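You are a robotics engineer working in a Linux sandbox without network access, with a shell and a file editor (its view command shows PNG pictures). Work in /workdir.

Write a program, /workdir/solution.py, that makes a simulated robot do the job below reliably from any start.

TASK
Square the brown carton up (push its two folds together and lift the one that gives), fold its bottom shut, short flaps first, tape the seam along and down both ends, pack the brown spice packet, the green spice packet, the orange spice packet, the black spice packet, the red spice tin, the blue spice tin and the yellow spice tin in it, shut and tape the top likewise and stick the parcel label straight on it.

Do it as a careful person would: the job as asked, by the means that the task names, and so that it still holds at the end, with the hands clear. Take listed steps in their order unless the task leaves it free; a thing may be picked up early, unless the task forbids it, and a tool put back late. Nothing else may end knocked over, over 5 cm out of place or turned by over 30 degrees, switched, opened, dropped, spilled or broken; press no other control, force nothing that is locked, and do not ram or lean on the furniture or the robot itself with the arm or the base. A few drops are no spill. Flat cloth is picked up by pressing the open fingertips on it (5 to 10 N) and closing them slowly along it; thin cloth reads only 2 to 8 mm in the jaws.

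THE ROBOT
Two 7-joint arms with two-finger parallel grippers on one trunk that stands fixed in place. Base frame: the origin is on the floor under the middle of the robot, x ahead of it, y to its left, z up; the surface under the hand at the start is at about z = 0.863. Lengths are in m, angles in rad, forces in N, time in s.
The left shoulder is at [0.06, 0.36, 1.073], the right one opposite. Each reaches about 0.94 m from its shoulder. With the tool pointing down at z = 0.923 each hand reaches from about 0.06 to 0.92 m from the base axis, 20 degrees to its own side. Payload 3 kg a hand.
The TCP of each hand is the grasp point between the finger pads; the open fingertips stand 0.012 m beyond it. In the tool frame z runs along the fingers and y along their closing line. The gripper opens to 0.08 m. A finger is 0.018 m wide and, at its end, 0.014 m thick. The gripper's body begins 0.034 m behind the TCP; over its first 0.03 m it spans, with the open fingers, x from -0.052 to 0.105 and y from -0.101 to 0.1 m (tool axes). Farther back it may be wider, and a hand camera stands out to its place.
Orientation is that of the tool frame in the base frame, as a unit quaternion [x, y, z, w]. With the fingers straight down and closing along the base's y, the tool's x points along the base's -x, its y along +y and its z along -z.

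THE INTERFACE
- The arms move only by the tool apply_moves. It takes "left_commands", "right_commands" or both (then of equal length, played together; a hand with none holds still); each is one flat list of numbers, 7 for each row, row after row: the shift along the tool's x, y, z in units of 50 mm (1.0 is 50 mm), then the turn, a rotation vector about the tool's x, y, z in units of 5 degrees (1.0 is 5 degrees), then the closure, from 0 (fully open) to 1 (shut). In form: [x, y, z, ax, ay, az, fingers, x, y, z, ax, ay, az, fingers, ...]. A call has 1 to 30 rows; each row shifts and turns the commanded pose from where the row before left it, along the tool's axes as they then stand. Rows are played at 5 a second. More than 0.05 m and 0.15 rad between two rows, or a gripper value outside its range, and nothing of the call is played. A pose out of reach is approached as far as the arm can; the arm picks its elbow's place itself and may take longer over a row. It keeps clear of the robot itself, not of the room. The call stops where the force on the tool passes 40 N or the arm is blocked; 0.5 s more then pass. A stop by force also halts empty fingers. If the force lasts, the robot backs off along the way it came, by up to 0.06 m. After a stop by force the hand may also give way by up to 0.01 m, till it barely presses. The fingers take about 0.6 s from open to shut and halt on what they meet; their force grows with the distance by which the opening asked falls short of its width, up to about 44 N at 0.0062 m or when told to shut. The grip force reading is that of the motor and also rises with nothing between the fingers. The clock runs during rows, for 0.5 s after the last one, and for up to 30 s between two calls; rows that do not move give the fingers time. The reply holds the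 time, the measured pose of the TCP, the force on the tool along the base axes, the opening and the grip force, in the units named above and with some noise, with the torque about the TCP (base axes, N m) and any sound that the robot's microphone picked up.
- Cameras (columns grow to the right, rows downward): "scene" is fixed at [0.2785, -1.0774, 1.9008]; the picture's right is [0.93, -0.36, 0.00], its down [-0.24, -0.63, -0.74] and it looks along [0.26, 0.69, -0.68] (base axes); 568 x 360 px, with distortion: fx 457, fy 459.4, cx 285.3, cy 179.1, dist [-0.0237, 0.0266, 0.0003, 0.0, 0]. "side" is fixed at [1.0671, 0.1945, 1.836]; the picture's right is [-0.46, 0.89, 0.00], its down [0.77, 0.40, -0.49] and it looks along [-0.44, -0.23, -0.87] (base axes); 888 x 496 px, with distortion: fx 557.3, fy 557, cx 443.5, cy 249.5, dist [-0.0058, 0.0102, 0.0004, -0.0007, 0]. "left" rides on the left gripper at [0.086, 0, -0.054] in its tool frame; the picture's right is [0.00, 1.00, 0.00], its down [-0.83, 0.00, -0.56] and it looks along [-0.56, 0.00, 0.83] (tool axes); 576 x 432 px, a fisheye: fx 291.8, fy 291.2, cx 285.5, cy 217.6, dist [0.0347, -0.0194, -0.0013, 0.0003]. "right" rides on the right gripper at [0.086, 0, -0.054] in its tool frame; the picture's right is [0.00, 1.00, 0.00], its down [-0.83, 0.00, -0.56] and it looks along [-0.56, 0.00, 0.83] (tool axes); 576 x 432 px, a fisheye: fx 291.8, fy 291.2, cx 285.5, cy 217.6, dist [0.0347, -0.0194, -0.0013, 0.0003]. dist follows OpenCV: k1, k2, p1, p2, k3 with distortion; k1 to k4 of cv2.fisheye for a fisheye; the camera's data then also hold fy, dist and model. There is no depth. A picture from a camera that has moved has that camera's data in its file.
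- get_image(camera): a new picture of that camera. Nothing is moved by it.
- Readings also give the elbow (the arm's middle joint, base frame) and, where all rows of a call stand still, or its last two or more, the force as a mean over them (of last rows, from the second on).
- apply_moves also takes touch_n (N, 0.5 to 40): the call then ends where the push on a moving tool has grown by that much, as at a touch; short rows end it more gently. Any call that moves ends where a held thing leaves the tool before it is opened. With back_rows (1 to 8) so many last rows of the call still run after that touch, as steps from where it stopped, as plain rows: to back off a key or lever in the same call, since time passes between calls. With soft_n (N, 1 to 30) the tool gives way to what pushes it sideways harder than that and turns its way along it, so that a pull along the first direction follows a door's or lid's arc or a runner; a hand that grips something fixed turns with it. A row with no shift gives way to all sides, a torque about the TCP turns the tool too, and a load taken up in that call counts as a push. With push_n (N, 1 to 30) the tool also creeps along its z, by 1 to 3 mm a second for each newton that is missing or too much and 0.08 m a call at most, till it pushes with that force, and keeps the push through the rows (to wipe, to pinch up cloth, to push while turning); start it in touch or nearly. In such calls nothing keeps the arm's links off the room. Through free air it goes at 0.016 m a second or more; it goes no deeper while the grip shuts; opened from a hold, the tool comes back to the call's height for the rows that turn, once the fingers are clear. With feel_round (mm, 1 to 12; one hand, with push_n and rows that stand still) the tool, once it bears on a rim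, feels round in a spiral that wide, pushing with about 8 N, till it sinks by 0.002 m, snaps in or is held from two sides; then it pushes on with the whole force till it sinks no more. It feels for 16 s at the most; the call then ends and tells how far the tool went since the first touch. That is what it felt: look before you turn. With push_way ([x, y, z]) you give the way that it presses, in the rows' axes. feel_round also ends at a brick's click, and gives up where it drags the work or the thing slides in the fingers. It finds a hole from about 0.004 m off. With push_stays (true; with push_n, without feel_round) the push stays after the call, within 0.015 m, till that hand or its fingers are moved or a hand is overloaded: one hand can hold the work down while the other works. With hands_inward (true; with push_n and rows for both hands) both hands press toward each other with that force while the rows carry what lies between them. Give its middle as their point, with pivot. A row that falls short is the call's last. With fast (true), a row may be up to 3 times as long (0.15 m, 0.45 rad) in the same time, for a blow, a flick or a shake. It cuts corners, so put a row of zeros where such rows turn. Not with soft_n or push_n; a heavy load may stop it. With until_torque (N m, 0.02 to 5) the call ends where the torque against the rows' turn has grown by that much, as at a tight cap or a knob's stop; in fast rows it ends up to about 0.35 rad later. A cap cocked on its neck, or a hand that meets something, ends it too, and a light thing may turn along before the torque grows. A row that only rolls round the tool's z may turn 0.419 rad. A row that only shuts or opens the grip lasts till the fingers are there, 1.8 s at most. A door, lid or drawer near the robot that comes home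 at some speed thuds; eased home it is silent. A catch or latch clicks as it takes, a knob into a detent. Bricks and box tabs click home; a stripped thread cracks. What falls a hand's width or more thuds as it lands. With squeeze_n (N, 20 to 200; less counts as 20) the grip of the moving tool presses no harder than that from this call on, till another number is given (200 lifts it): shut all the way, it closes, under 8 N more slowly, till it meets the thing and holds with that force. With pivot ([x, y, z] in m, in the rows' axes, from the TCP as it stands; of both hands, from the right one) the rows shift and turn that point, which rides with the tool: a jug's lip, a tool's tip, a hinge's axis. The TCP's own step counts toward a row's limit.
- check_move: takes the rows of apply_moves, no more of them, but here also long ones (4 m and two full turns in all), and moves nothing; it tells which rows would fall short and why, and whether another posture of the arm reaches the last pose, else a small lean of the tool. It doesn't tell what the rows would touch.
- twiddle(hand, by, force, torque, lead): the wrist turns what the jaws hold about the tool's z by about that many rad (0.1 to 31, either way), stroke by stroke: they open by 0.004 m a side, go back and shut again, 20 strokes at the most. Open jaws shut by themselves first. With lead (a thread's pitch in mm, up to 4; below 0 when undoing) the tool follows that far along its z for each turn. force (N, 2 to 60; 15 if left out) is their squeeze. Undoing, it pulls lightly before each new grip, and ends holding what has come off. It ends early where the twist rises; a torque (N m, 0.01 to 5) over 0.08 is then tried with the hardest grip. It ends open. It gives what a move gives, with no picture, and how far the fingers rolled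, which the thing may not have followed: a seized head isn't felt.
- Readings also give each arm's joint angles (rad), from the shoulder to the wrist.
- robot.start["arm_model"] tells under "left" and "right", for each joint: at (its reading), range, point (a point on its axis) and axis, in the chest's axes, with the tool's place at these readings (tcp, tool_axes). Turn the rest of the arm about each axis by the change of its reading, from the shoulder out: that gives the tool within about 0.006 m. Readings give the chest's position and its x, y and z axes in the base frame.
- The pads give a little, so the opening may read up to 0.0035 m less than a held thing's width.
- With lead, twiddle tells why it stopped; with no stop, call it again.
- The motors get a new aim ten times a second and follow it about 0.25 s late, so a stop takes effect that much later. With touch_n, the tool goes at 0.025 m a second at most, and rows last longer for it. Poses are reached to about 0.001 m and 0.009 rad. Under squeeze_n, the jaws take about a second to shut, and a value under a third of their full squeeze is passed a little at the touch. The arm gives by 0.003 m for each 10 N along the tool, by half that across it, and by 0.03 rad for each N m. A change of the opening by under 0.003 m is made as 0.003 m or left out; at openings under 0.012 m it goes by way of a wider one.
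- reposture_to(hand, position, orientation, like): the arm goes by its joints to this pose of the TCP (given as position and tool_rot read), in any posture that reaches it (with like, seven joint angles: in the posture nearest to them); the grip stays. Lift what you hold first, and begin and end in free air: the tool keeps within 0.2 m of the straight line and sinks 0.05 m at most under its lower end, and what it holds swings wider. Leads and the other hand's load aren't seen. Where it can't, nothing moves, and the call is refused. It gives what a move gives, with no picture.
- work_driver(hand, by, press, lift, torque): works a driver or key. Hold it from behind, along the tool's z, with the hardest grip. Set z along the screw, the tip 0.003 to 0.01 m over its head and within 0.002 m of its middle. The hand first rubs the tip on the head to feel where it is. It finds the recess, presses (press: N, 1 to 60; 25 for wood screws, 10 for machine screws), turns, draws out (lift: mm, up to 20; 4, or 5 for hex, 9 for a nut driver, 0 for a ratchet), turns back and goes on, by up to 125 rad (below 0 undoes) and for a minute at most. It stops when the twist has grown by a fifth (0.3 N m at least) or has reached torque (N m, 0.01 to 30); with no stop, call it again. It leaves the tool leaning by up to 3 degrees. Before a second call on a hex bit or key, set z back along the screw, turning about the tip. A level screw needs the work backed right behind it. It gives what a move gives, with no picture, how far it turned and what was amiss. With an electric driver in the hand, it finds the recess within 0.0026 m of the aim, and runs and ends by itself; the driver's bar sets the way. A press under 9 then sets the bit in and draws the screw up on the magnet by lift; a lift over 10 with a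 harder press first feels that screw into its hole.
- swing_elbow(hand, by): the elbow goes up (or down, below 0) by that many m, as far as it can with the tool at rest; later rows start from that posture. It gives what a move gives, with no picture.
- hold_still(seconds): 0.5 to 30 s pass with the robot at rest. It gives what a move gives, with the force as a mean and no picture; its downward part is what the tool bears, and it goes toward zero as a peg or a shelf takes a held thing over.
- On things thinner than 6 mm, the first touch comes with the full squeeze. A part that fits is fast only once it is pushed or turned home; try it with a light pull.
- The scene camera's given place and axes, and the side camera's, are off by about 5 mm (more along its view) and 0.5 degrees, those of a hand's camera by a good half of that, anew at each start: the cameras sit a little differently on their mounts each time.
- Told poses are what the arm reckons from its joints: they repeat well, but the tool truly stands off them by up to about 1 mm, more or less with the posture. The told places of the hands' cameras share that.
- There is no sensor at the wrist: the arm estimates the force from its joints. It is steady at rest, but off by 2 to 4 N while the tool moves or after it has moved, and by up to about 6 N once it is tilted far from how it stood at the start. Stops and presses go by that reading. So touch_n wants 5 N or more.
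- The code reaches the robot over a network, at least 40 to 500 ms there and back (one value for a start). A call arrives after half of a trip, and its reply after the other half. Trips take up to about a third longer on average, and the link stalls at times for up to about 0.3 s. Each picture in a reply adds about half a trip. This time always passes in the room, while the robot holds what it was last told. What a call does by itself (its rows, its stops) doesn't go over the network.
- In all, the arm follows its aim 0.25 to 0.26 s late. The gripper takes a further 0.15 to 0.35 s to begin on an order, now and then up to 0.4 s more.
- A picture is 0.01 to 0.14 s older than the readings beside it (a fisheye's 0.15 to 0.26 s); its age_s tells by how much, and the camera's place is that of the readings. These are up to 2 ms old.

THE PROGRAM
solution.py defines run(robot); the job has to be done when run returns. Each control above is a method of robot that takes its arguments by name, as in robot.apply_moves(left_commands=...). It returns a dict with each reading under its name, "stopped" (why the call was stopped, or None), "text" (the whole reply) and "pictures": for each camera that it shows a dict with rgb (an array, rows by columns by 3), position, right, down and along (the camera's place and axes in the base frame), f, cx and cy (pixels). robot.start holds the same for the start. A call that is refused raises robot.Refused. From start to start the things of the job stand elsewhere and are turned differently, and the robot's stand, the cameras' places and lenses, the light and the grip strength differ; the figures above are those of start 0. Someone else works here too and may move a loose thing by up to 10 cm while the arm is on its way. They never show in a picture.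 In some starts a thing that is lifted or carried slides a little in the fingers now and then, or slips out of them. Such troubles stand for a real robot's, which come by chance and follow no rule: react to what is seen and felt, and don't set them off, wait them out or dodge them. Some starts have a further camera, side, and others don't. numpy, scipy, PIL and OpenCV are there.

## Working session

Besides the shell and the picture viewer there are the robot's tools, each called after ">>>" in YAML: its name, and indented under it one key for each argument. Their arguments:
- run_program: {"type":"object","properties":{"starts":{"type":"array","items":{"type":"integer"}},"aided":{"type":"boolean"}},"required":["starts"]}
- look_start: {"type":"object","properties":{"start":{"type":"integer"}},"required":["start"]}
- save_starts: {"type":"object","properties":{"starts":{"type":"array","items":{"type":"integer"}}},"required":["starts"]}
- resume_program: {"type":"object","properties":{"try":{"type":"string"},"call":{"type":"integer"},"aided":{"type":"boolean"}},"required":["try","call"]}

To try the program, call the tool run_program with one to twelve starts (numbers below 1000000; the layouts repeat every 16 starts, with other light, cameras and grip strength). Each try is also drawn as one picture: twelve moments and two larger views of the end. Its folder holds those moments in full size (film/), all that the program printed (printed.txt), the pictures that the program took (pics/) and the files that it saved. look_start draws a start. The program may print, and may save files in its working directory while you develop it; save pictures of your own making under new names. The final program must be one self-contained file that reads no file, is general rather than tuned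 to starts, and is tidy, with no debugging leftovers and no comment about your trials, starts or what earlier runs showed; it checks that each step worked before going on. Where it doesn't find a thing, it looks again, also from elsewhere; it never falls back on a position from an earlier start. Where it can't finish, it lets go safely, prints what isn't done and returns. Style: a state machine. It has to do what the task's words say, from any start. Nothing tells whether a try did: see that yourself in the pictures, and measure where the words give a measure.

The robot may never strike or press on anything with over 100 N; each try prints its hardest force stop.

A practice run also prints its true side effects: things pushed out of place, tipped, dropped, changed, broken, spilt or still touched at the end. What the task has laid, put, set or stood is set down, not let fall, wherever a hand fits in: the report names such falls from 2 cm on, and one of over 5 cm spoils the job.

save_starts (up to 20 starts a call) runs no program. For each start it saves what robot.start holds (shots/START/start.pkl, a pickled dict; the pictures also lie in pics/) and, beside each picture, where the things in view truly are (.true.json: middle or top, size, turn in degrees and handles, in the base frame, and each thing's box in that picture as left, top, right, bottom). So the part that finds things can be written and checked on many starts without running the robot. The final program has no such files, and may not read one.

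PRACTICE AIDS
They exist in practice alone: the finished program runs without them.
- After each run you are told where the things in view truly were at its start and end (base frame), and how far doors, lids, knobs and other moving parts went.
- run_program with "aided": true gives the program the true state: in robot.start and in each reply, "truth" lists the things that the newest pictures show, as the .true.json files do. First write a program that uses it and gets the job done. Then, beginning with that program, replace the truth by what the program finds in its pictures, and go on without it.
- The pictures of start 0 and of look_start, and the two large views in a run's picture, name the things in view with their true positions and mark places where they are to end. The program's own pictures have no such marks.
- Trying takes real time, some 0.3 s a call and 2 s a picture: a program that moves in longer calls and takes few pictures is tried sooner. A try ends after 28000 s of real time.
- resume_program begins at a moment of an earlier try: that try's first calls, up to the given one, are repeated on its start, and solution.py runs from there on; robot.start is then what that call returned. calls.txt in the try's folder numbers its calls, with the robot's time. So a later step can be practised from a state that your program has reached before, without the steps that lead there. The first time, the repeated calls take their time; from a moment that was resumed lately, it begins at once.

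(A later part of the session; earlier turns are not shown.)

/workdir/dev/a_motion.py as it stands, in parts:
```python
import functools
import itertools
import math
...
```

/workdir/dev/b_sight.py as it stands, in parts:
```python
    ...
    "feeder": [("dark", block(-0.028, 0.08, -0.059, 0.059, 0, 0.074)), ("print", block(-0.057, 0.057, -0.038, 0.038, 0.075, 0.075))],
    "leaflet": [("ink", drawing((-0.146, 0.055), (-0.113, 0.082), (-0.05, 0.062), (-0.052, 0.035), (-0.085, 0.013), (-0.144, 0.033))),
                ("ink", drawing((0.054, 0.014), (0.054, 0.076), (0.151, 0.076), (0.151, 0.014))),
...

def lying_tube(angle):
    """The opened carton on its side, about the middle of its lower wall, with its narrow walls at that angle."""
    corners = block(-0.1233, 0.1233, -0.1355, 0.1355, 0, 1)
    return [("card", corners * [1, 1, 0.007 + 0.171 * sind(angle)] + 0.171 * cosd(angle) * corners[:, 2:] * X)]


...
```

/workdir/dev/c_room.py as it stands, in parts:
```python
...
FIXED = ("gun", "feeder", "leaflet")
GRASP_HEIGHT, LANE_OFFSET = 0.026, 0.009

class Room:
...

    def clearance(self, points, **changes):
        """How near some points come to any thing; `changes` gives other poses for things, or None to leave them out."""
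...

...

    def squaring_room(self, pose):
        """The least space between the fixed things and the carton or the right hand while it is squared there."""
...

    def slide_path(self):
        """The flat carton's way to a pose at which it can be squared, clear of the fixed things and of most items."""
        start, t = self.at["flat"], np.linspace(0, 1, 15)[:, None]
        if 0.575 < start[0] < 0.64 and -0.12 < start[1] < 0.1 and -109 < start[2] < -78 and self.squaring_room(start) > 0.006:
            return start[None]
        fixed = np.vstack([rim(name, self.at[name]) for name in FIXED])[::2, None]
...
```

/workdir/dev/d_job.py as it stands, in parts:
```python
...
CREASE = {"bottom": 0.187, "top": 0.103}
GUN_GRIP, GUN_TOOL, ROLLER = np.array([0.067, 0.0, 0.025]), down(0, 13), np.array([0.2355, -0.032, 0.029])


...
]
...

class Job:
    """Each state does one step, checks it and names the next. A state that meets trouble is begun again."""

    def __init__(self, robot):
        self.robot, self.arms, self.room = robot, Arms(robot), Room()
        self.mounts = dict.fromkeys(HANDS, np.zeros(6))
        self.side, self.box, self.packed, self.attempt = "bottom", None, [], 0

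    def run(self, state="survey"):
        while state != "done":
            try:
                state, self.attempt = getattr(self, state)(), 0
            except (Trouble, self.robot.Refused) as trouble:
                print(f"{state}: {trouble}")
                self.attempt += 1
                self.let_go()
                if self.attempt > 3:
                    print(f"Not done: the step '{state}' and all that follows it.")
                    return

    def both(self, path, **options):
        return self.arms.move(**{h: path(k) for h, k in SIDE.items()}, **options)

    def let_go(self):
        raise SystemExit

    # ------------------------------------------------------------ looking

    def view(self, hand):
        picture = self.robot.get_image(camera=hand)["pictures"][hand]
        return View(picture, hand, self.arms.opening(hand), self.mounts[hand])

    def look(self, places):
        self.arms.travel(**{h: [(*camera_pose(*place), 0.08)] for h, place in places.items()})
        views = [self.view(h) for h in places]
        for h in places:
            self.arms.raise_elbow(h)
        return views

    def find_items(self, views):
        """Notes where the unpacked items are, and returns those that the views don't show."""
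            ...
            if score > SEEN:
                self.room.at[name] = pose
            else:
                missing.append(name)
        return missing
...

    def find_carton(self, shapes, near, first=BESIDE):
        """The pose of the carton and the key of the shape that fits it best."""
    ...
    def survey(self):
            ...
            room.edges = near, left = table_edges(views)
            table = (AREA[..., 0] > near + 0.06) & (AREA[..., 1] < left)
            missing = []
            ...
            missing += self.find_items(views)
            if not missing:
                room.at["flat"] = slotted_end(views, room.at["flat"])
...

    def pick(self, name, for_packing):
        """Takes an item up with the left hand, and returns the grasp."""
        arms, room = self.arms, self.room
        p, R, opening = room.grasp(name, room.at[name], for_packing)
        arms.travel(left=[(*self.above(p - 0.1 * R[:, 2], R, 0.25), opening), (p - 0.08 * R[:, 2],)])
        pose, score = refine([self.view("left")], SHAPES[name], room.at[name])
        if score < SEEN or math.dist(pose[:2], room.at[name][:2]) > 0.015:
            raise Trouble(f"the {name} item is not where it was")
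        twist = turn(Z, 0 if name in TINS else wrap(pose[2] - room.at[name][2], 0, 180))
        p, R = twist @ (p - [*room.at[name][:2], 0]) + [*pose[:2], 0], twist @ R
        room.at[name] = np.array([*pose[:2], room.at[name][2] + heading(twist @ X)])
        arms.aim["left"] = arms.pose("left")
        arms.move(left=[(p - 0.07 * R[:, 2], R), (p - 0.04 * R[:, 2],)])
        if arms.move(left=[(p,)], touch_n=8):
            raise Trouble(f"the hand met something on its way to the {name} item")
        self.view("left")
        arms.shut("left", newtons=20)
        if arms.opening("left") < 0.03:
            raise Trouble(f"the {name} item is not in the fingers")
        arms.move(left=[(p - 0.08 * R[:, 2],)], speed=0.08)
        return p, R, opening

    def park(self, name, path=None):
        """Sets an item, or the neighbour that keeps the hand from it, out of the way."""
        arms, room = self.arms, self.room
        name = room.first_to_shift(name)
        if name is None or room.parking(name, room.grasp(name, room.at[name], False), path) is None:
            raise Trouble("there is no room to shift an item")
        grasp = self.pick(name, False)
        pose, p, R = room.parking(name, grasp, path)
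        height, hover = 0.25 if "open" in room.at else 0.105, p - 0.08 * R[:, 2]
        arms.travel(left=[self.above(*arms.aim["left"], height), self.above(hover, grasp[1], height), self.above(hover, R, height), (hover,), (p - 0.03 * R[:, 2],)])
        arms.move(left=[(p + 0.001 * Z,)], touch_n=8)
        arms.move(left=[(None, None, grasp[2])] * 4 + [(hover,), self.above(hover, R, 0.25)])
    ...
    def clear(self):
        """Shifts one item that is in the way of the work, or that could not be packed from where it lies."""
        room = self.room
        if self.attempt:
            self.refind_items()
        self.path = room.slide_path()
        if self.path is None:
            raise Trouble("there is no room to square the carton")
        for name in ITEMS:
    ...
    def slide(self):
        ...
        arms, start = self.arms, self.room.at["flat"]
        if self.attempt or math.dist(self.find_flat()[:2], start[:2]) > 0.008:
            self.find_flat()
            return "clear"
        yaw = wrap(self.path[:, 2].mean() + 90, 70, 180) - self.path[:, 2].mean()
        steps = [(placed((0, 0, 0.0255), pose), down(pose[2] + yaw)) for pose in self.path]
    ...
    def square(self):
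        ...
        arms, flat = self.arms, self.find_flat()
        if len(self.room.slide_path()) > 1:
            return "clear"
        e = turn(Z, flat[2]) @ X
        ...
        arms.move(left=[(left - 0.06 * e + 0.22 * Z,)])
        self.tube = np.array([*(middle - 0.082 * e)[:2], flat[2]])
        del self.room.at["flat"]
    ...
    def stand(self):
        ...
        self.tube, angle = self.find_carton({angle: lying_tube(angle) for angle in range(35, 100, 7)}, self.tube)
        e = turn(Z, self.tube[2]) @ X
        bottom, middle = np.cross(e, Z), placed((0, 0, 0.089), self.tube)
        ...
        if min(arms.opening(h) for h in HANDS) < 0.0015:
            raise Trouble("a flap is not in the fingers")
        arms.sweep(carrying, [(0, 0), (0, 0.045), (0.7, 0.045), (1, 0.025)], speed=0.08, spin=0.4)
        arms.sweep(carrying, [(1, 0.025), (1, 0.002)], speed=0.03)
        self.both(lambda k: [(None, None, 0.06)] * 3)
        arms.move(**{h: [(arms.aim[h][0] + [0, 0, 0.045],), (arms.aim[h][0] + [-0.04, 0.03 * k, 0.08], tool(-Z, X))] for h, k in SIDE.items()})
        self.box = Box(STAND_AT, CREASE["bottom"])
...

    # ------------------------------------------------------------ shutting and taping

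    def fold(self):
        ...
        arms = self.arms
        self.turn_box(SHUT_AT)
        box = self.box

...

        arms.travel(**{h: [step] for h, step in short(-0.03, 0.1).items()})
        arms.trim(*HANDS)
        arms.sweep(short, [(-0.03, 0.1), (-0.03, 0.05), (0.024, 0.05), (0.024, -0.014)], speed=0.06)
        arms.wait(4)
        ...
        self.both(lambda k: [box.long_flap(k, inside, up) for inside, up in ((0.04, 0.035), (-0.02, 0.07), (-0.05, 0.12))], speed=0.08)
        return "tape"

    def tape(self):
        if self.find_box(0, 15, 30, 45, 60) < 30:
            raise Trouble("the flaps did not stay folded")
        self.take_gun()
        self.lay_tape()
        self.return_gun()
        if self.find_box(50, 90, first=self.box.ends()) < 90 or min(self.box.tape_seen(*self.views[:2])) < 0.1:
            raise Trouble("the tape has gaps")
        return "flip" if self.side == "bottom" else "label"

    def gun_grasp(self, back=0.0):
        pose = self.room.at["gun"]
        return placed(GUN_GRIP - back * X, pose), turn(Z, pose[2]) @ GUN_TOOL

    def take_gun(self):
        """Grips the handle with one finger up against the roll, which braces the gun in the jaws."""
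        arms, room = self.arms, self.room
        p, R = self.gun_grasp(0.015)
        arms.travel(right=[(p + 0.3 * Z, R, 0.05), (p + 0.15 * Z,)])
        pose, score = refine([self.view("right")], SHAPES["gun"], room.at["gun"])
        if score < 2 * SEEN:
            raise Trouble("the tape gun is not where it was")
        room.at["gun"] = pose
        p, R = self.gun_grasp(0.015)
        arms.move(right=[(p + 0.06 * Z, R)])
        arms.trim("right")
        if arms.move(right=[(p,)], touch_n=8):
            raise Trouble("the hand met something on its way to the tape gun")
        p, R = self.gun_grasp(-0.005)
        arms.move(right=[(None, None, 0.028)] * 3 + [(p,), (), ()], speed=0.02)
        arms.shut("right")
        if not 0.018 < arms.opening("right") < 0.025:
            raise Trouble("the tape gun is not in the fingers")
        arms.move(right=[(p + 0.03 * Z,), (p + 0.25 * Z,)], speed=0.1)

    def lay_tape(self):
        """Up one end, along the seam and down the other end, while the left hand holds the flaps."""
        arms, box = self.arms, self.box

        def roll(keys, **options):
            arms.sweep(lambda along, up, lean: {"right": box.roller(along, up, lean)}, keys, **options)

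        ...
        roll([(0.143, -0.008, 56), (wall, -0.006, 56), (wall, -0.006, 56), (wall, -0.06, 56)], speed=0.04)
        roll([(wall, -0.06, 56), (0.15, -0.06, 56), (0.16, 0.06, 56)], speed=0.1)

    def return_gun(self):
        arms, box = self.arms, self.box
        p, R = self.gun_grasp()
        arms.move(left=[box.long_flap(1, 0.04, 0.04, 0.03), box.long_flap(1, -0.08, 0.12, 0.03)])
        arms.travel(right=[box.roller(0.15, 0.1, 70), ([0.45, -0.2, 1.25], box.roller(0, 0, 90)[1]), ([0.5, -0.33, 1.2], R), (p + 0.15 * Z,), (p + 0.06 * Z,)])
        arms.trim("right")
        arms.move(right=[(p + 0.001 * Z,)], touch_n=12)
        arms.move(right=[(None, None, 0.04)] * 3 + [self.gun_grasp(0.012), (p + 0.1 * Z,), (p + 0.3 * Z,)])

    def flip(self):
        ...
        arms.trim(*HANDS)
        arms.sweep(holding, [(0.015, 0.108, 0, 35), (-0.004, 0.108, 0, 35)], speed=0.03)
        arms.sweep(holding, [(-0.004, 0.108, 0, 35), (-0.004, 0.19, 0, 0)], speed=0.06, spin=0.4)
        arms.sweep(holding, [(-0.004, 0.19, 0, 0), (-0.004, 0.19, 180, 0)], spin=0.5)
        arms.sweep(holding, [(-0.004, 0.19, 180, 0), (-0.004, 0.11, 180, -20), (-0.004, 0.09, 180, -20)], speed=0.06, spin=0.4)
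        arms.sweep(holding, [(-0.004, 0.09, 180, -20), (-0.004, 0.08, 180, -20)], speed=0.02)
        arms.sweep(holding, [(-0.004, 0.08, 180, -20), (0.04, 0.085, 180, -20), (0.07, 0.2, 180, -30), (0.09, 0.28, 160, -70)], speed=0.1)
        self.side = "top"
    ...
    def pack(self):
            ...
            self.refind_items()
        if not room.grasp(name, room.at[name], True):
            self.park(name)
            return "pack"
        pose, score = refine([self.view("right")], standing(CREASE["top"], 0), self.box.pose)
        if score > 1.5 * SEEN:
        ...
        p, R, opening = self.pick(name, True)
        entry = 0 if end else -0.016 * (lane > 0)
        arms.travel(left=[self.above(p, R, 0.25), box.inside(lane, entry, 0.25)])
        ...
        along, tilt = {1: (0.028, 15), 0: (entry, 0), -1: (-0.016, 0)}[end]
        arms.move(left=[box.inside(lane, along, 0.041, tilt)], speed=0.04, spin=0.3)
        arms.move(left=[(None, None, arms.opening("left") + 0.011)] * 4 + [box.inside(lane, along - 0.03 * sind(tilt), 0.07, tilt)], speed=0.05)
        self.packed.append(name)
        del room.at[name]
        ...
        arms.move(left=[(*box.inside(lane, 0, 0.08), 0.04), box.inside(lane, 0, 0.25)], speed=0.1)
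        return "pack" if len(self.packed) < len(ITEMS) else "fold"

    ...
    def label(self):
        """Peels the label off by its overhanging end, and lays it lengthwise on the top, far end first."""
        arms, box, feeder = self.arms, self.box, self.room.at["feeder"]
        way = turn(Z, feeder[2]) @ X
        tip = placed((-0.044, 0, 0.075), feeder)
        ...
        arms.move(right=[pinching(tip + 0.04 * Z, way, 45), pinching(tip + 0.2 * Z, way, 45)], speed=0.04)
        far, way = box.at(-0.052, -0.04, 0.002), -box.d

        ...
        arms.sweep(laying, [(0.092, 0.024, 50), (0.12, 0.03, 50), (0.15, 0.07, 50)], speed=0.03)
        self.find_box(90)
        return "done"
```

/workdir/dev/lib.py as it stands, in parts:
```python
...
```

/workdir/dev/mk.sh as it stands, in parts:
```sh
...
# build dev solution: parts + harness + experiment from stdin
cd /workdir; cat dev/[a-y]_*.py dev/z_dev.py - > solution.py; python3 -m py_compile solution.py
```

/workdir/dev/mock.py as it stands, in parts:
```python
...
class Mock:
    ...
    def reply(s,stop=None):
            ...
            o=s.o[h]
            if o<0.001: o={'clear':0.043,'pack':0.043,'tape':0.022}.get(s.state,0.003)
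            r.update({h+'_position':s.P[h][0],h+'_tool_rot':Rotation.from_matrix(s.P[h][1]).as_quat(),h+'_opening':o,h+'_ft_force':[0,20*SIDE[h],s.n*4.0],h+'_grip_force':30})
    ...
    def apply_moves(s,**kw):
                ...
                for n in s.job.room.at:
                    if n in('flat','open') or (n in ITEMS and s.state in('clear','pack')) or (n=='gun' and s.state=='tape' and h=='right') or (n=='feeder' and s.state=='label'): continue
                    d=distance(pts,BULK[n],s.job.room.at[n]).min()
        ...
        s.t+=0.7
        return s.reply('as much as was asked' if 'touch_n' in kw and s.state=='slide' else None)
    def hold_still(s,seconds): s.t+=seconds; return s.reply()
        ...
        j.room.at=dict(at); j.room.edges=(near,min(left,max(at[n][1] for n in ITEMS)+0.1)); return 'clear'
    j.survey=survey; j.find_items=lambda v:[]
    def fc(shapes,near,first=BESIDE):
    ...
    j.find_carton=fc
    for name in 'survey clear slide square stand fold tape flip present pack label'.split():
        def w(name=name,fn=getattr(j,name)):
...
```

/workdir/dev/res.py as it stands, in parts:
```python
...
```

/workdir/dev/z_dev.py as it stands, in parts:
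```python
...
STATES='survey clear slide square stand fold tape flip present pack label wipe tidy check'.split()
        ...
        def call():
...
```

```bash
cd /workdir; python3 - <<'E'
import re
def sub(path,old,new):
    s=open(path).read(); assert s.count(old)==1,(s.count(old),old); open(path,'w').write(s.replace(old,new))
def between(path,a,b,new):
    s=open(path).read(); i=s.index(a); j=s.index(b,i) if b else len(s); open(path,'w').write(s[:i]+new+s[j:])
J='dev/d_job.py'; C='dev/c_room.py'; A='dev/a_motion.py'; B='dev/b_sight.py'
sub(A,"import functools\n","import collections\nimport contextlib\nimport functools\n")
sub(C,"GRASP_HEIGHT, LANE_OFFSET = 0.026, 0.009","GRASP_HEIGHT, LANE_OFFSET = 0.026, 0.012\nGUN_GRIP, GUN_TOOL, ROLLER = np.array([0.067, 0.0, 0.025]), down(0, 13), np.array([0.2355, -0.032, 0.029])")
sub(J,"GUN_GRIP, GUN_TOOL, ROLLER = np.array([0.067, 0.0, 0.025]), down(0, 13), np.array([0.2355, -0.032, 0.029])\n","")
sub(C,'''    def clearance(self, points''','''    def region(self, name):
        """The cells of the table in which a thing can be."""
        (near, left), x, y = self.edges, AREA[..., 0], AREA[..., 1]
        if name not in ITEMS:
            return (x > (0.6 if name == "leaflet" else near + 0.06)) & (y < (-0.2 if name == "feeder" else left))
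        free = [distance(AREA, BULK[other], self.at[other]) > 0.01 for other in (*FIXED, "open") if other in self.at]
        return np.all([x > near + 0.04, y < left - 0.015, y > -0.3, *free], axis=0)

    def clearance(self, points''')
sub(C,'''    def squaring_room(self''','''    def gun_stand(self):
        """The pose nearest to the tape gun's at which the right hand has room to take it."""
        def fits(pose):
            hands = [hand_points("right", placed(GUN_GRIP + ahead * X, pose), turn(Z, pose[2]) @ GUN_TOOL, 0.05) for ahead in (-0.015, 0.005)]
            return self.clearance(np.vstack(hands), gun=None, open=None) > 0.004

        here = self.at["gun"]
        if fits(here):
            return here
        shifts = sorted(itertools.product(np.arange(-0.1, 0.05, 0.01), np.arange(-0.1, 0.1, 0.01), (0,)), key=np.linalg.norm)
        return next((here + shift for shift in np.array(shifts) if all(fits(here + shift + 0.008 * k * Y) for k in (-1, 1))
                     and self.clearance(rim("gun", here + shift), gun=None) > 0.01 and self.leeway(rim("gun", here + shift), None) > 0.01), here)

    def squaring_room(self''')
sub(B,'''    "leaflet": [("ink"''','''    "label": [("pale", block(-0.038, 0.057, -0.038, 0.038, 0.105, 0.105))],
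    "leaflet": [("ink"''')
sub(B,'''

def lying_tube(''','''YAWS = {**{name: range(0, 180, 20) for name in ITEMS}, **dict.fromkeys(TINS, [0]),
        "flat": range(0, 180, 6), "gun": range(0, 360, 10), "feeder": range(-45, 46, 10), "leaflet": range(-40, 41, 5)}


def lying_tube(''')
between(J,'class Job:','    # ------------------------------------------------------------ looking','''class Job:
    """Each state does one step, checks it and names the next. A state that meets trouble is begun again."""

    def __init__(self, robot):
        self.robot, self.arms, self.room = robot, Arms(robot), Room()
        self.mounts, self.views = dict.fromkeys(HANDS, np.zeros(6)), []
        self.path = self.tube = self.box = self.gun_home = self.put_back = None
        self.side, self.packed, self.attempt = "bottom", [], 0

    def run(self, state="survey"):
        visits, troubles = collections.Counter(), collections.Counter()
        while state != "done":
            step = state, self.side, len(self.packed)
            visits[step] += 1
            self.attempt = troubles[step]
            if self.attempt > (8 if state == "clear" else 4) or visits[step] > 25:
                print(f"Not done: the step '{state}' ({self.side}, {len(self.packed)} items packed) and all that follows it.")
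                return
            try:
                state = getattr(self, state)()
            except (Trouble, self.robot.Refused) as trouble:
                print(f"{state}: {trouble}")
                troubles[step] += 1
                self.let_go()

    def let_go(self):
        """Sets down what the hands hold, and draws them clear."""
        arms, put_back = self.arms, self.put_back

        def back_off(hand):
            p, R = arms.aim[hand]
            back = p - 0.04 * R[:, 2]
            arms.move(**{hand: [(None, None, min(arms.opening(hand) + 0.015, 0.08))] * 3 + [(back,)]}, speed=0.06)

        def rise(hand):
            p, R = arms.aim[hand]
            arms.move(**{hand: [(reachable(hand, np.array([*p[:2], max(p[2], TABLE + 0.28)]), R),)]})

        self.put_back, arms.aim = None, {h: arms.pose(h) for h in HANDS}
        for action in [put_back] * bool(put_back) + [functools.partial(step, h) for step in (back_off, rise) for h in HANDS]:
            with contextlib.suppress(Trouble, self.robot.Refused):
                action()

    def both(self, path, **options):
        return self.arms.move(**{h: path(k) for h, k in SIDE.items()}, **options)

    def lower_carton(self):
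        self.arms.move(**{h: [(self.arms.aim[h][0] - 0.09 * Z,)] for h in HANDS}, touch_n=5)

''')
between(J,'    def find_items(self, views):','    def find_carton(','''    def find(self, views, names):
        """Notes where these things are, and returns those that the views don't show."""
        missing = []
        for name in names:
            pose, score = search(views, SHAPES[name], YAWS[name], self.room.region(name))
            if score > SEEN * (1 if name in ITEMS else 1.3):
                self.room.at[name] = pose
            else:
                missing.append(name)
        return missing

    def find_again(self, hand, names):
        views = []
        for places in LOOKOUTS:
            views += self.look({hand: places[hand]})
            if len(views) > 1 and not (names := self.find(views, names)):
                return
        raise Trouble("can't find: " + ", ".join(names))

    def confirm(self, hand, name, within):
        """Measures a thing anew from where the hand is."""
        pose, score = refine([self.view(hand)], SHAPES[name], self.room.at[name])
        if score < 1.7 * SEEN or math.dist(pose[:2], self.room.at[name][:2]) > within:
            raise Trouble(f"not where it was: {name}")
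        return pose

''')
between(J,'            table = (AREA[..., 0] > near','            if not missing:','''            missing = self.find(views, ("flat", *FIXED, *ITEMS))
''')
between(J,'    def pick(self, name','    def park(self','''    def pick(self, name, for_packing):
        """Takes an item up with the left hand, and returns the grasp."""
        arms, room = self.arms, self.room
        p, R, opening = room.grasp(name, room.at[name], for_packing)
        arms.travel(left=[(*self.above(p - 0.1 * R[:, 2], R, 0.25), opening), (p - 0.08 * R[:, 2],)])
        pose = self.confirm("left", name, 0.015)
        twist = turn(Z, 0 if name in TINS else wrap(pose[2] - room.at[name][2], 0, 180))
        p, R = twist @ (p - [*room.at[name][:2], 0]) + [*pose[:2], 0], twist @ R
        room.at[name] = np.array([*pose[:2], room.at[name][2] + heading(twist @ X)])
        arms.aim["left"] = arms.pose("left")
        arms.move(left=[(p - 0.07 * R[:, 2], R), (p - 0.04 * R[:, 2],)])
        if arms.move(left=[(p,)], touch_n=8):
            raise Trouble(f"the hand met something on its way to the {name} item")
        self.confirm("left", name, 0.007)
        arms.shut("left", newtons=20)
        if arms.opening("left") < 0.03:
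            raise Trouble(f"the {name} item is not in the fingers")
        self.put_back = functools.partial(self.set_down, p, R, opening)
        arms.move(left=[(p - 0.08 * R[:, 2],)], speed=0.08)
        return p, R, opening

    def set_down(self, p, R, opening):
        """Carries the held item to that pose of the hand."""
        arms, (start, held) = self.arms, self.arms.aim["left"]
        if arms.opening("left") < 0.03:
            raise Trouble("the item has slipped out")
        height, hover = 0.25 if "open" in self.room.at else 0.105, p - 0.08 * R[:, 2]
        arms.travel(left=[self.above(start, held, height), self.above(hover, held, height), self.above(hover, R, height), (hover,), (p - 0.03 * R[:, 2],)])
        arms.move(left=[(p + 0.001 * Z,)], touch_n=8)
        self.put_back = None
        arms.move(left=[(None, None, opening)] * 4 + [(hover,), self.above(hover, R, 0.25)])

''')
between(J,'        grasp = self.pick(name, False)','        room.at[name] = pose\n\n    # ---','''        grasp = self.pick(name, False)
        pose, p, R = room.parking(name, grasp, path) or (room.at[name], *grasp[:2])
        self.set_down(p, R, grasp[2])
''')
sub(J,'''        arms, room = self.arms, self.room
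        name = room.first_to_shift(name)
''','''        room = self.room
        name = room.first_to_shift(name)
''')
sub(J,'''            self.refind_items()
        self.path =''','''            self.find_again("left", ITEMS)
        self.path =''')
between(J,'        if self.attempt or math.dist(self.find_flat()','        yaw = wrap(self.path','''        if math.dist(self.find_flat()[:2], start[:2]) > 0.008:
            return "clear"
''')
sub(J,'''        if len(self.room.slide_path()) > 1:
''','''        if not self.room.ready(flat):
''')
sub(C,'''        if 0.575 < start[0] < 0.64 and -0.12 < start[1] < 0.1 and -109 < start[2] < -78 and self.squaring_room(start) > 0.006:
''','''        if self.ready(start):
''')
sub(C,'''    def slide_path(self):''','''    def ready(self, pose):
        """Whether the flat carton can be squared where it lies."""
        return 0.575 < pose[0] < 0.64 and -0.12 < pose[1] < 0.1 and -109 < pose[2] < -78 and self.squaring_room(pose) > 0.006

    def slide_path(self):''')
between(J,'        self.tube = np.array([*(middle - 0.082','        e = turn(Z, self.tube[2])','''        if self.find_tube([*(middle - 0.082 * e)[:2], flat[2]]) < 30:
            raise Trouble("the carton did not open")
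        del self.room.at["flat"]
        return "stand"

    def find_tube(self, near):
        """Measures the lying carton anew, and returns the angle of its narrow walls."""
        self.tube, angle = self.find_carton({angle: lying_tube(angle) for angle in (2, *range(35, 100, 7))}, np.array(near))
        return angle

    def stand(self):
        """Takes the lying carton by its two short bottom flaps and stands it on its top."""
        arms, angle = self.arms, self.find_tube(self.tube)
''')
sub(J,'''            raise Trouble("a flap is not in the fingers")
''','''            raise Trouble("a flap is not in the fingers")
        self.put_back = self.lower_carton
''')
between(J,'        self.both(lambda k: [(None, None, 0.06)] * 3)\n        arms.move(**{h: [(arms.aim[h][0] + [0, 0, 0.045]','    # ------------------------------------------------------------ shutting','''        self.put_back = None
        self.both(lambda k: [(None, None, 0.06)] * 3)
        arms.move(**{h: [(arms.aim[h][0] + [0, 0, 0.045],), (arms.aim[h][0] + [-0.04, 0.03 * k, 0.08], tool(-Z, X))] for h, k in SIDE.items()})
        self.box = Box(STAND_AT, CREASE["bottom"])
        self.find_box(0)
        return "place"

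    def place(self):
        """Carries the open carton by its short flaps to where the next work is done."""
        arms, packing = self.arms, self.side == "top" and len(self.packed) < len(ITEMS)
        goal = PACK_AT if packing else SHUT_AT
        if self.attempt or self.packed:
            self.find_box(0)
        box = self.box
        p, R = box.pinch(1, 0.035)
        arms.travel(left=[(p + 0.04 * box.d, R, 0.07), (p,)], right=[(*box.pinch(-1, 0.035), 0.07), ()])
        arms.trim(*HANDS)
        if self.both(lambda k: [box.pinch(k, -0.015)], touch_n=8):
            raise Trouble("a finger came down on a flap")
        arms.shut(*HANDS)
        ways = [Box(pose, box.height) for pose in np.linspace(box.pose, goal, 8)]
        self.both(lambda k: [way.pinch(k, -0.007) for way in ways] + [ways[-1].pinch(k, -0.0155)], speed=0.08, spin=0.5)
        self.both(lambda k: [(None, None, 0.06)] * 3 + [(*ways[-1].pinch(k, 0.035), 0.08)])
        self.box = ways[-1]
        self.find_box(0)
        if math.dist(self.box.pose[:2], goal[:2]) > 0.01 or abs(self.box.pose[2] - goal[2]) > 3:
            raise Trouble("the carton did not stay where it was put")
        return "pack" if packing else "fold"

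''')
sub(J,'''        self.turn_box(SHUT_AT)
''','''        if self.attempt:
            self.find_box(0, 15, 30, 45, 60)
''')
between(J,'        return "tape"\n','    def lay_tape(self):','''        if self.find_box(0, 15, 30, 45, 60) < 30:
            raise Trouble("the flaps did not stay folded")
        return "tape"

    def tape(self):
        room = self.room
        if self.attempt:
            self.find_box(45, 60, 90)
            self.find_again("right", ["gun"])
        stand = room.gun_stand()
        if stand is not room.at["gun"]:
            self.gun_home = room.at["gun"] if self.gun_home is None else self.gun_home
            self.slide_gun(stand)
        self.take_gun()
        self.lay_tape()
        self.return_gun()
        if self.find_box(50, 90, first=self.box.ends()) < 90 or min(self.box.tape_seen(*self.views[:2])) < 0.1:
            raise Trouble("the tape has gaps")
        return "flip" if self.side == "bottom" else "label"

    def gun_grasp(self, back=0.0):
        pose = self.room.at["gun"]
        return placed(GUN_GRIP - back * X, pose), turn(Z, pose[2]) @ GUN_TOOL

    def over_gun(self):
        p, R = self.gun_grasp(0.015)
        self.arms.travel(right=[(p + 0.3 * Z, R, 0.05), (p + 0.15 * Z,)])
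        self.room.at["gun"] = self.confirm("right", "gun", 0.02)

    def slide_gun(self, goal):
        """Shifts the gun by the top of its handle, with the hand's body high enough to pass over the label's feeder."""
        arms = self.arms
        self.over_gun()
        (p, R), (q, Q) = ((placed((0.055, 0, 0.047), pose), down(pose[2])) for pose in (self.room.at["gun"], goal))
        arms.move(right=[(p + 0.04 * Z, R)])
        arms.trim("right")
        if arms.move(right=[(p,)], touch_n=8):
            raise Trouble("the hand met something on its way to the tape gun")
        arms.shut("right")
        if arms.opening("right") < 0.015:
            raise Trouble("the tape gun is not in the fingers")
        arms.move(right=[(q, Q)], speed=0.03, spin=0.3)
        arms.move(right=[(None, None, 0.05)] * 3 + [(q + 0.12 * Z,)])
        self.room.at["gun"] = goal

    def take_gun(self):
        """Grips the handle with one finger up against the roll, which braces the gun in the jaws."""
        arms = self.arms
        self.over_gun()
        p, R = self.gun_grasp(0.015)
        arms.move(right=[(p + 0.06 * Z, R)])
        arms.trim("right")
        if arms.move(right=[(p,)], touch_n=8):
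            raise Trouble("the hand met something on its way to the tape gun")
        self.confirm("right", "gun", 0.008)
        p, R = self.gun_grasp(-0.005)
        arms.move(right=[(None, None, 0.028)] * 3 + [(p,), (), ()], speed=0.02)
        arms.shut("right")
        if not 0.018 < arms.opening("right") < 0.025:
            raise Trouble("the tape gun is not in the fingers")
        self.put_back = self.return_gun
        arms.move(right=[(p + 0.03 * Z,), (p + 0.25 * Z,)], speed=0.1)

''')
sub(J,'''        roll([(wall, -0.06, 56), (0.15, -0.06, 56), (0.16, 0.06, 56)], speed=0.1)
''','''        roll([(wall, -0.06, 56), (0.15, -0.06, 56), (0.16, 0.06, 56)], speed=0.1)
        arms.move(left=[box.long_flap(1, 0.04, 0.04, 0.03), box.long_flap(1, -0.08, 0.12, 0.03)])
        arms.travel(right=[box.roller(0.15, 0.1, 70), ([0.45, -0.2, 1.25], box.roller(0, 0, 90)[1])])
''')
between(J,'    def return_gun(self):','        arms.trim("right")\n        arms.move(right=[(p + 0.001','''    def return_gun(self):
        arms, (p, R) = self.arms, self.gun_grasp()
        if arms.opening("right") < 0.015:
            raise Trouble("the tape gun has slipped out")
        start = arms.aim["right"][0]
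        arms.travel(right=[([*start[:2], max(start[2], 1.2)],), ([0.5, -0.33, 1.2], R), (p + 0.15 * Z,), (p + 0.06 * Z,)])
''')
sub(J,'''        arms.move(right=[(None, None, 0.04)] * 3 + [self.gun_grasp(0.012)''','''        self.put_back = None
        arms.move(right=[(None, None, 0.04)] * 3 + [self.gun_grasp(0.012)''')
sub(J,'''        arms, box = self.arms, self.box

        def holding(''','''        if self.attempt:
            self.find_box(90)
        arms, box = self.arms, self.box

        def holding(''')
sub(J,'''        arms.sweep(holding, [(0.015, 0.108, 0, 35), (-0.004, 0.108, 0, 35)], speed=0.03)
''','''        arms.sweep(holding, [(0.015, 0.108, 0, 35), (-0.004, 0.108, 0, 35)], speed=0.03)
        if (arms.force("left") - arms.force("right")) @ box.s < 8:
            raise Trouble("the hands do not bear on the carton")
        self.put_back = self.lower_carton
''')
between(J,'        arms.sweep(holding, [(-0.004, 0.08, 180, -20), (0.04','        if not room.grasp(name, room.at[name], True):','''        self.put_back, self.side = None, "top"
        arms.sweep(holding, [(-0.004, 0.08, 180, -20), (0.04, 0.085, 180, -20), (0.07, 0.2, 180, -30), (0.09, 0.28, 160, -70)], speed=0.1)
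        self.find_box(0)
        return "place"

    # ------------------------------------------------------------ packing

    def pack(self):
        """Sets the next item into the middle of its lane and pushes it to its end."""
        arms, room, name = self.arms, self.room, ITEMS[len(self.packed)]
        if self.attempt:
            self.find_box(0)
        if self.attempt or not self.packed:
            self.find_again("left", ITEMS[len(self.packed):])
''')
between(J,'        pose, score = refine([self.view("right")], standing(','        entry = 0 if end','''        p, R, _ = self.pick(name, True)
        pose, score = refine([self.view("right")], standing(CREASE["top"], 0), self.box.pose)
        if score < 1.5 * SEEN:
            raise Trouble("the carton is not where it was")
        self.box, room.at["open"] = Box(pose, CREASE["top"]), pose
        box, (lane, end, inner) = self.box, SLOTS[name]
''')
sub(J,'''        arms.move(left=[box.inside(lane, along, 0.041, tilt)], speed=0.04, spin=0.3)
''','''        arms.move(left=[box.inside(lane, along, 0.041, tilt)], speed=0.04, spin=0.3)
        self.put_back = None
''')
sub(J,'''len(ITEMS) else "fold"''','''len(ITEMS) else "place"''')
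between(J,'        arms, box, feeder = self.arms','        way = turn(Z, feeder[2])','''        arms, room = self.arms, self.room
        if self.attempt:
            self.find_box(90)
            self.find_again("right", ["feeder"])
        arms.travel(right=[(*camera_pose(placed((-0.05, 0, 0.36), room.at["feeder"]), room.at["feeder"][2], 10), 0.08)])
        box, feeder = self.box, self.confirm("right", "feeder", 0.02)
''')
sub(J,'''        far, way = box.at(-0.052''','''        self.view("right")
        far, way = box.at(-0.052''')
between(J,'        self.find_box(90)\n        return "done"',None,'''        return "smooth"

    def smooth(self):
        """Rubs the label down from its far end, and sees that it lies straight."""
        arms, box = self.arms, self.box
        R = tool(-Z, box.d)
        arms.travel(right=[(box.at(0.06, -0.04, 0.1), R, 0.035), (box.at(-0.04, -0.04, 0.06),), (box.at(-0.04, -0.04, 0.035),)])
        if not arms.move(right=[(box.at(-0.04, -0.04, 0.005),)], touch_n=7):
            raise Trouble("the hand did not meet the carton")
        start = arms.aim["right"][0]
        arms.move(right=[step for ahead in (0, 0.042, 0.087) for step in [(start + ahead * box.d,)] * 4], speed=0.03, push_n=9)
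        arms.move(right=[(arms.aim["right"][0] + 0.15 * Z,)])
        self.find_box(90)
        pose, score = refine(self.views, SHAPES["label"], np.array([*self.box.at(0.005, -0.04, 0)[:2], self.box.pose[2]]), 0.02)
        if score < 2 * SEEN:
            raise Trouble("the label is not on the carton")
        if abs(pose[2] - self.box.pose[2]) > 8:
            print("Not done: the label is not straight.")
        return "tidy"

    def tidy(self):
        """Slides the tape gun back to its own place, if it had to be shifted."""
        if self.attempt:
            self.find_again("right", ["gun"])
        if self.gun_home is not None:
            self.slide_gun(self.gun_home)
            self.look(LOOKOUTS[0])
        return "done"


def run(robot):
    Job(robot).run()
''')
Z_='dev/z_dev.py'
sub(Z_,"STATES='survey clear slide square stand fold tape flip present pack label wipe tidy check'","STATES='survey clear slide square stand place fold tape flip pack label smooth tidy'")
sub(Z_,"''' if False else '''" if False else "def dev(robot,saved=None","_refine=refine\ndef dev(robot,saved=None")
sub('dev/mock.py',"'survey clear slide square stand fold tape flip present pack label'","'survey clear slide square stand place fold tape flip pack label smooth tidy'")
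sub('dev/mock.py',"j.find_items=lambda v:[]","j.find=lambda v,n:[]")
sub('dev/mock.py',"s.state=='slide' else None","s.state in('slide','smooth') else None")
sub('dev/mock.py',"'tape':0.022}","'tape':0.022,'tidy':0.022}")
sub('dev/mock.py',"(n=='gun' and s.state=='tape' and h=='right')","(n=='gun' and s.state in('tape','tidy') and h=='right') or s.state=='flip'")
E
grep -n "job=" dev/z_dev.py | cut -c1-100; python3 dev/mock.py 0 14 2>&1 | tail -20
```

```text
64:            dumps.append(pickle.loads(pickle.dumps(dict(n=r.n,state=name,at=j.room.at,edges=j.roo
0 t=873 calls 305 pics 75
    fold right ik (-0.405, 59, [0.67, -0.01, 1.18], [0.7, 1.7, 0.2, 0.1, -0.6, 2.7, -1.4])
    tape right ik (-1.381, 86, [0.71, 0.01, 1.31], [-2.9, 0.6, -0.5, 0.1, -0.0, 0.2, 2.1])
    flip right ik (-0.572, 113, [0.53, -0.08, 1.05], [-2.9, -0.2, 2.9, 0.9, 2.9, -0.6, 2.1])
    label arms (-0.073, 289)
    smooth arms (-0.062, 293)
    smooth right ik (-0.025, 292, [0.46, -0.01, 1.06], [-1.2, -1.7, 1.0, 2.2, 1.5, 1.9, 2.1])
14 t=891 calls 308 pics 75
    fold right ik (-0.405, 58, [0.69, 0.01, 1.15], [0.7, 1.7, 0.1, 0.1, -0.5, 2.5, -1.3])
    tape right ik (-1.381, 86, [0.71, 0.01, 1.31], [-2.9, 0.6, -0.5, 0.1, -0.0, 0.2, 2.1])
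    flip right ik (-0.572, 113, [0.53, -0.08, 1.05], [-2.9, -0.2, 2.9, 0.9, 2.9, -0.6, 2.1])
    smooth right ik (-0.025, 295, [0.46, -0.01, 1.06], [-1.2, -1.7, 1.0, 2.2, 1.5, 1.9, 2.1])
```

```bash
cd /workdir; cat > dev/ed.py <<'E'
def sub(path,old,new):
    s=open(path).read(); assert s.count(old)==1,(s.count(old),old); open(path,'w').write(s.replace(old,new))
def between(path,a,b,new):
    s=open(path).read(); assert s.count(a)==1,(s.count(a),a); i=s.index(a); j=s.index(b,i) if b else len(s); open(path,'w').write(s[:i]+new+s[j:])
J='/workdir/dev/d_job.py'; C='/workdir/dev/c_room.py'; A='/workdir/dev/a_motion.py'; B='/workdir/dev/b_sight.py'; ZD='/workdir/dev/z_dev.py'
E
python3 - <<'E'
exec(open('/workdir/dev/ed.py').read())
sub(J,"short(-0.03, 0.1).items()","short(-0.02, 0.1).items()")
sub(J,"[(-0.03, 0.1), (-0.03, 0.05),","[(-0.02, 0.1), (-0.02, 0.05),")
sub(J,'''        arms.travel(right=[(*camera_pose(placed((-0.05, 0, 0.36), room.at["feeder"]), room.at["feeder"][2], 10), 0.08)])
''','''        over = placed((-0.05, 0, 0.36), room.at["feeder"]), room.at["feeder"][2], 10
        arms.travel(left=[camera_pose(*BESIDE["left"])], right=[(*camera_pose(*over), 0.08)])
''')
sub(J,'''        return "smooth"
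''','''        arms.travel(right=[(arms.aim["right"][0] + [0.03, 0, 0.08],), ([0.56, -0.3, 1.2],)])
        self.find_label()
        return "smooth"

    def find_label(self):
        self.find_box(90)
        pose, score = refine(self.views, SHAPES["label"], np.array([*self.box.at(0.005, -0.04, 0)[:2], self.box.pose[2]]), 0.02)
        if score < 2 * SEEN:
            raise Trouble("the label is not on the carton")
        return pose
''')
between(J,'''        self.find_box(90)
        pose, score = refine(self.views, SHAPES["label"], np.array([*self.box.at(0.005, -0.04, 0)[:2], self.box.pose[2]]), 0.02)
        if score < 2 * SEEN:
            raise Trouble("the label is not on the carton")
        if abs''','''            print("Not done: the label''','''        if abs(self.find_label()[2] - self.box.pose[2]) > 8:
''')
sub(J,"[(box.at(0.06, -0.04, 0.1), R, 0.035), (box.at(-0.04, -0.04, 0.06),), (box","[(box.at(-0.04, -0.04, 0.1), R, 0.035), (box")
sub(ZD,"if not callable(v)}" if False else "and not callable(v)}","and not callable(v) and k!='put_back'}")
sub(ZD,"    ts=Box.tape_seen\n","""    cf=j.confirm
    def confirm(hand,name,within):
        old=j.room.at[name].copy()
        def refine(*a):
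            p,s=_refine(*a); log('.. %s moved %s score %.2f'%(name,f3((p-old)*[1e3,1e3,1],0),s)); return p,s
        globals()['refine']=refine
        try: return cf(hand,name,within)
        finally: globals()['refine']=_refine
    j.confirm=confirm
    ts=Box.tape_seen
""")
E
python3 dev/mock.py 0 2>&1 | tail -20;  (dev/res.py 065 350; echo "def run(robot): dev(robot,SAVED)") | dev/mk.sh
```

```text
0 t=887 calls 307 pics 77
    label right ik (-0.008, 292, [0.45, -0.01, 1.09], [-0.7, -1.7, 1.3, 2.4, 1.5, 1.2, 2.1])
```

>>> resume_program:
  try: "065_start18"
  call: 350
  aided: true

```text
start 18: the program ran to its end; ended at 1073 s after 63 calls; force stops 0; side effects: none; picture: runs/066_start18/film.png
truly, at the start (base frame, m): brown carton middle [0.689, -0.019, 0.865], turned -90.0 degrees; spice packet middle [0.726, 0.163, 0.882], turned -81.0 degrees; brown carton inside top [0.644, -0.019, 0.951], turned -90.0 degrees; spice packet middle [0.905, 0.153, 0.882], turned -33.0 degrees; spice packet middle [0.818, 0.232, 0.882], turned -5.0 degrees; spice packet middle [0.631, 0.359, 0.882], turned -154.0 degrees; spice tin middle [0.589, 0.224, 0.882], turned 125.0 degrees; spice tin middle [0.443, 0.213, 0.882], turned -155.0 degrees; spice tin middle [0.667, 0.278, 0.882], turned -15.0 degrees; parcel label middle [0.746, -0.591, 0.938], turned -89.0 degrees; brown carton back bottom flap middle [0.596, -0.19, 0.875], turned to 0.0 degrees (shut 90.0, open 0.0); brown carton right bottom flap middle [0.601, -0.225, 0.868], turned to -0.0 degrees (shut 90.0, open 0.0); brown carton front bottom flap middle [0.595, -0.02, 0.865], turned to 0.0 degrees (shut 90.0, open 0.0); brown carton left bottom flap middle [0.598, 0.015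, 0.872], turned to 0.0 degrees (shut 90.0, open 0.0); brown carton back wall middle [0.69, -0.189, 0.875], turned to 178.0 degrees (shut 90.0, open 0.0); brown carton left wall middle [0.688, 0.016, 0.872], turned to 2.0 degrees (shut 90.0, open 0.0)
truly, at the end (base frame, m): brown carton middle [0.534, -0.067, 0.915], turned 175.0 degrees; brown carton inside top [0.541, 0.019, 0.871], turned 175.0 degrees; spice packet middle [0.45, 0.062, 0.889], turned 84.0 degrees; spice tin middle [0.45, 0.0, 0.89], turned 165.0 degrees; parcel label middle [0.746, -0.591, 0.938], turned -89.0 degrees; label feeder middle [0.772, -0.591, 0.9], turned -89.0 degrees; red tape gun middle [0.653, -0.414, 0.892], turned 9.0 degrees; brown carton back top flap middle [0.542, 0.063, 0.966], turned to 90.3 degrees (shut 90.0, open 0.0); brown carton right top flap middle [0.461, 0.026, 0.962], turned to 90.0 degrees (shut 90.0, open 0.0)
truly, parts that move: brown carton back bottom flap turns from 90 (shut) to 0 (open) degrees: 0 at the start, 0 to 90 on the way, 90 at the end; brown carton right bottom flap turns from 90 (shut) to 0 (open) degrees: -0 at the start, -0 to 89.8 on the way, 89.7 at the end; brown carton front bottom flap turns from 90 (shut) to 0 (open) degrees: 0 at the start, 0 to 90 on the way, 90 at the end; brown carton left bottom flap turns from 90 (shut) to 0 (open) degrees: 0 at the start, 0 to 89.8 on the way, 89.7 at the end; brown carton back wall turns from 90 (shut) to 0 (open) degrees: 178 at the start, 90.9 to 178 on the way, 90.9 at the end; brown carton left wall turns from 90 (shut) to 0 (open) degrees: 2 at the start, 2 to 89.1 on the way, 89.1 at the end; brown carton front top flap turns from 90 (shut) to 0 (open) degrees: 1.2 at the start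, 1.1 to 90.3 on the way, 90.2 at the end; brown carton back top flap turns from 90 (shut) to 0 (open) degrees: 1.2 at the start, 1 to 90.3 on the way, 90.3 at the end
label: a pose was out of reach
label: a pose was out of reach
label: a pose was out of reach
label: a pose was out of reach
label: a pose was out of reach
Not done: the step 'label' (top, 7 items packed) and all that follows it.
```

```bash
cd /workdir; grep -v ' img ' runs/066_start18/log.txt | sed 's/ C(.*t90//; s/ [a-z]*f=[-0-9.]*//g; s/ [a-z]w=[0-9.]*//g' | cut -c1-330 | head -14; python3 - <<'E'
import json
for l in list(open('/workdir/runs/066_start18/readings.txt'))[:3]:
    r=json.loads(l); print(r['n'],r['left_joint angles'],r['right_joint angles'],r['right_elbow'])
E
```

```text
#351 hold_still t960 L(0.3827,0.1493,1.0982) F(-0.2,0.7,1.1) o0.0799 R(0.6998,-0.1101,1.1038) F(0.3,-0.2,1.1) o0.0799  
== label (top, try 0) @351
#352  t964 L(0.5024,0.1989,1.2673) F(0.8,-0.8,2.2) o0.0799 R(0.7545,-0.4806,1.1428) F(0.0,0.1,-0.9) o0.0799  right hand out of reach, approached as far as the arm can: row 14 (row 14: the arm is stretched; short by 0.021 m and 0.087 rad)
!! label: a pose was out of reach
#354  t967 L(0.5005,0.2147,1.3048) F(2.1,0.2,2.2) o0.0799  
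#355  t969 R(0.7533,-0.4794,1.1452) F(0.3,-0.7,-2.5) o0.0799  right hand out of reach, approached as far as the arm can: row 4 (row 4: the arm is stretched; short by 0.008 m and 0.0 rad)
#356  t970 L(0.5003,0.2145,1.3048) F(1.9,0.1,2.3) o0.0799  
#357  t971 R(0.7333,-0.4762,1.1455) F(1.5,-0.2,0.6) o0.0799  
== label (top, try 1) @357
#358  t975 L(0.5293,0.2106,1.3121) F(1.7,-0.8,3.5) o0.0799 R(0.5290,-0.2111,1.3108) F(-0.5,-0.3,0.1) o0.0799  
-- carton (0.540,0.018,175.786) key 90 err(-1,-1,0.8)
#361  t980 R(0.4655,-0.2810,1.2519) F(1.4,-0.1,0.8) o0.0799  
#363  t984 R(0.6620,-0.4012,1.2301) F(-1.4,1.6,0.1) o0.0799  
#365  t987 L(0.5293,0.2105,1.3122) F(0.9,-0.2,3.0) o0.0799 R(0.7401,-0.5372,1.1759) F(-0.3,-0.8,-0.6) o0.0799  right hand out of reach, approached as far as the arm can: row 6 (row 6: the arm is stretched; short by 0.028 m and 0.017 rad)
351 [0.314, -0.744, 0.195, 2.772, 0.52, 0.787, -0.862] [-0.044, 0.539, 0.417, 1.297, 0.22, 1.438, -1.813] [0.2879, -0.3369, 1.3061]
352 [0.316, -0.363, -0.091, 2.011, 0.339, 1.374, -1.286] [-0.19, 0.902, 0.002, 0.464, 0.052, 1.969, -0.654] [0.3539, -0.416, 1.2042]
354 [0.307, -0.358, -0.113, 1.908, 0.33, 1.475, -1.281] [-0.188, 0.901, 0.002, 0.466, 0.051, 1.97, -0.656] [0.3539, -0.416, 1.2042]
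```

```bash
cd /workdir; python3 - <<'E'
exec(open('/workdir/dev/ed.py').read())
sub(J,'''        over = placed((-0.05, 0, 0.36), room.at["feeder"]), room.at["feeder"][2], 10
        arms.travel(left=[camera_pose(*BESIDE["left"])], right=[(*camera_pose(*over), 0.08)])
''','''        p, R = camera_pose(placed((-0.18, 0, 0.33), room.at["feeder"]), room.at["feeder"][2], 32)
        arms.travel(left=[camera_pose(*BESIDE["left"])], right=[(reachable("right", p, R), R, 0.08)])
''')
E
cat > v/t8.py <<'E'
exec(open('/workdir/dev/lib.py').read())
import pickle,kin
L=pickle.load(open('/workdir/v/layouts.pkl','rb'))
q0=np.array(kin._s['right_joint angles'])
for k in range(16):
    at=L[k][0]; f=at['feeder']; way=turn(Z,f[2])@X; tip=placed((-0.044,0,0.075),f); r=Room(); r.at=dict(at); r.at.pop('flat'); g=r.gun_stand(); r.at['gun']=g
    G=placed(GUN_GRIP-0.015*X,g); GR=turn(Z,g[2])@GUN_TOOL
    poses={'look':camera_pose(placed((-0.18,0,0.33),f),f[2],32),'hi':pinching(tip-0.04*way+0.2*Z,way,45),'lo':pinching(tip,way,45),'up':pinching(tip+0.2*Z,way,45),'gunhi':(G+0.3*Z,GR),'gun':(G+0.02*X,GR)}
    cl=min(r.clearance(hand_points('right',*pinching(tip-b*way,way,45),0.04),feeder=None) for b in (0,0.04))
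    print(k,np.round(f,2),np.round(g-at['gun'],2),[n for n,(p,R) in poses.items() if not in_reach('right',p,R)],'pinch clearance %.3f'%cl)
E
python3 v/t8.py
```

```text
0 [ 0.67 -0.54 11.47] [-0.02  0.05  0.  ] [] pinch clearance 0.073
1 [ 0.77 -0.65  8.87] [0. 0. 0.] [] pinch clearance 0.050
2 [ 0.75 -0.59  1.02] [0. 0. 0.] [] pinch clearance 0.051
3 [ 0.7  -0.51  7.71] [0. 0. 0.] [] pinch clearance 0.058
4 [ 0.69 -0.55 -3.  ] [0. 0. 0.] [] pinch clearance 0.050
5 [ 0.69 -0.54 -6.42] [0. 0. 0.] [] pinch clearance 0.045
6 [ 0.71 -0.57  3.76] [0. 0. 0.] [] pinch clearance 0.058
7 [ 0.78 -0.48 -7.56] [0. 0. 0.] [] pinch clearance 0.050
8 [ 0.69 -0.57  3.41] [-0.01  0.01  0.  ] [] pinch clearance 0.062
9 [ 0.68 -0.55 -4.76] [0. 0. 0.] [] pinch clearance 0.084
10 [ 0.76 -0.56  2.52] [0. 0. 0.] [] pinch clearance 0.050
11 [  0.68  -0.49 -16.  ] [0. 0. 0.] [] pinch clearance 0.018
12 [ 0.67 -0.5  -3.23] [0. 0. 0.] [] pinch clearance 0.050
13 [ 0.69 -0.55  1.46] [0. 0. 0.] [] pinch clearance 0.051
14 [ 0.68 -0.62 -0.08] [-0.    0.04  0.  ] [] pinch clearance 0.073
15 [ 0.72 -0.55  2.36] [0. 0. 0.] [] pinch clearance 0.062
```

```bash
cd /workdir; python3 - <<'E'
exec(open('/workdir/dev/ed.py').read())
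sub(J,"        if self.gun_home is not None:\n","        if self.gun_home is not None and math.dist(self.gun_home[:2], self.room.at[\"gun\"][:2]) > 0.025:\n")
E
(dev/res.py 065 350; echo "def run(robot): dev(robot,SAVED)") | dev/mk.sh
```

```text
(no output)
```

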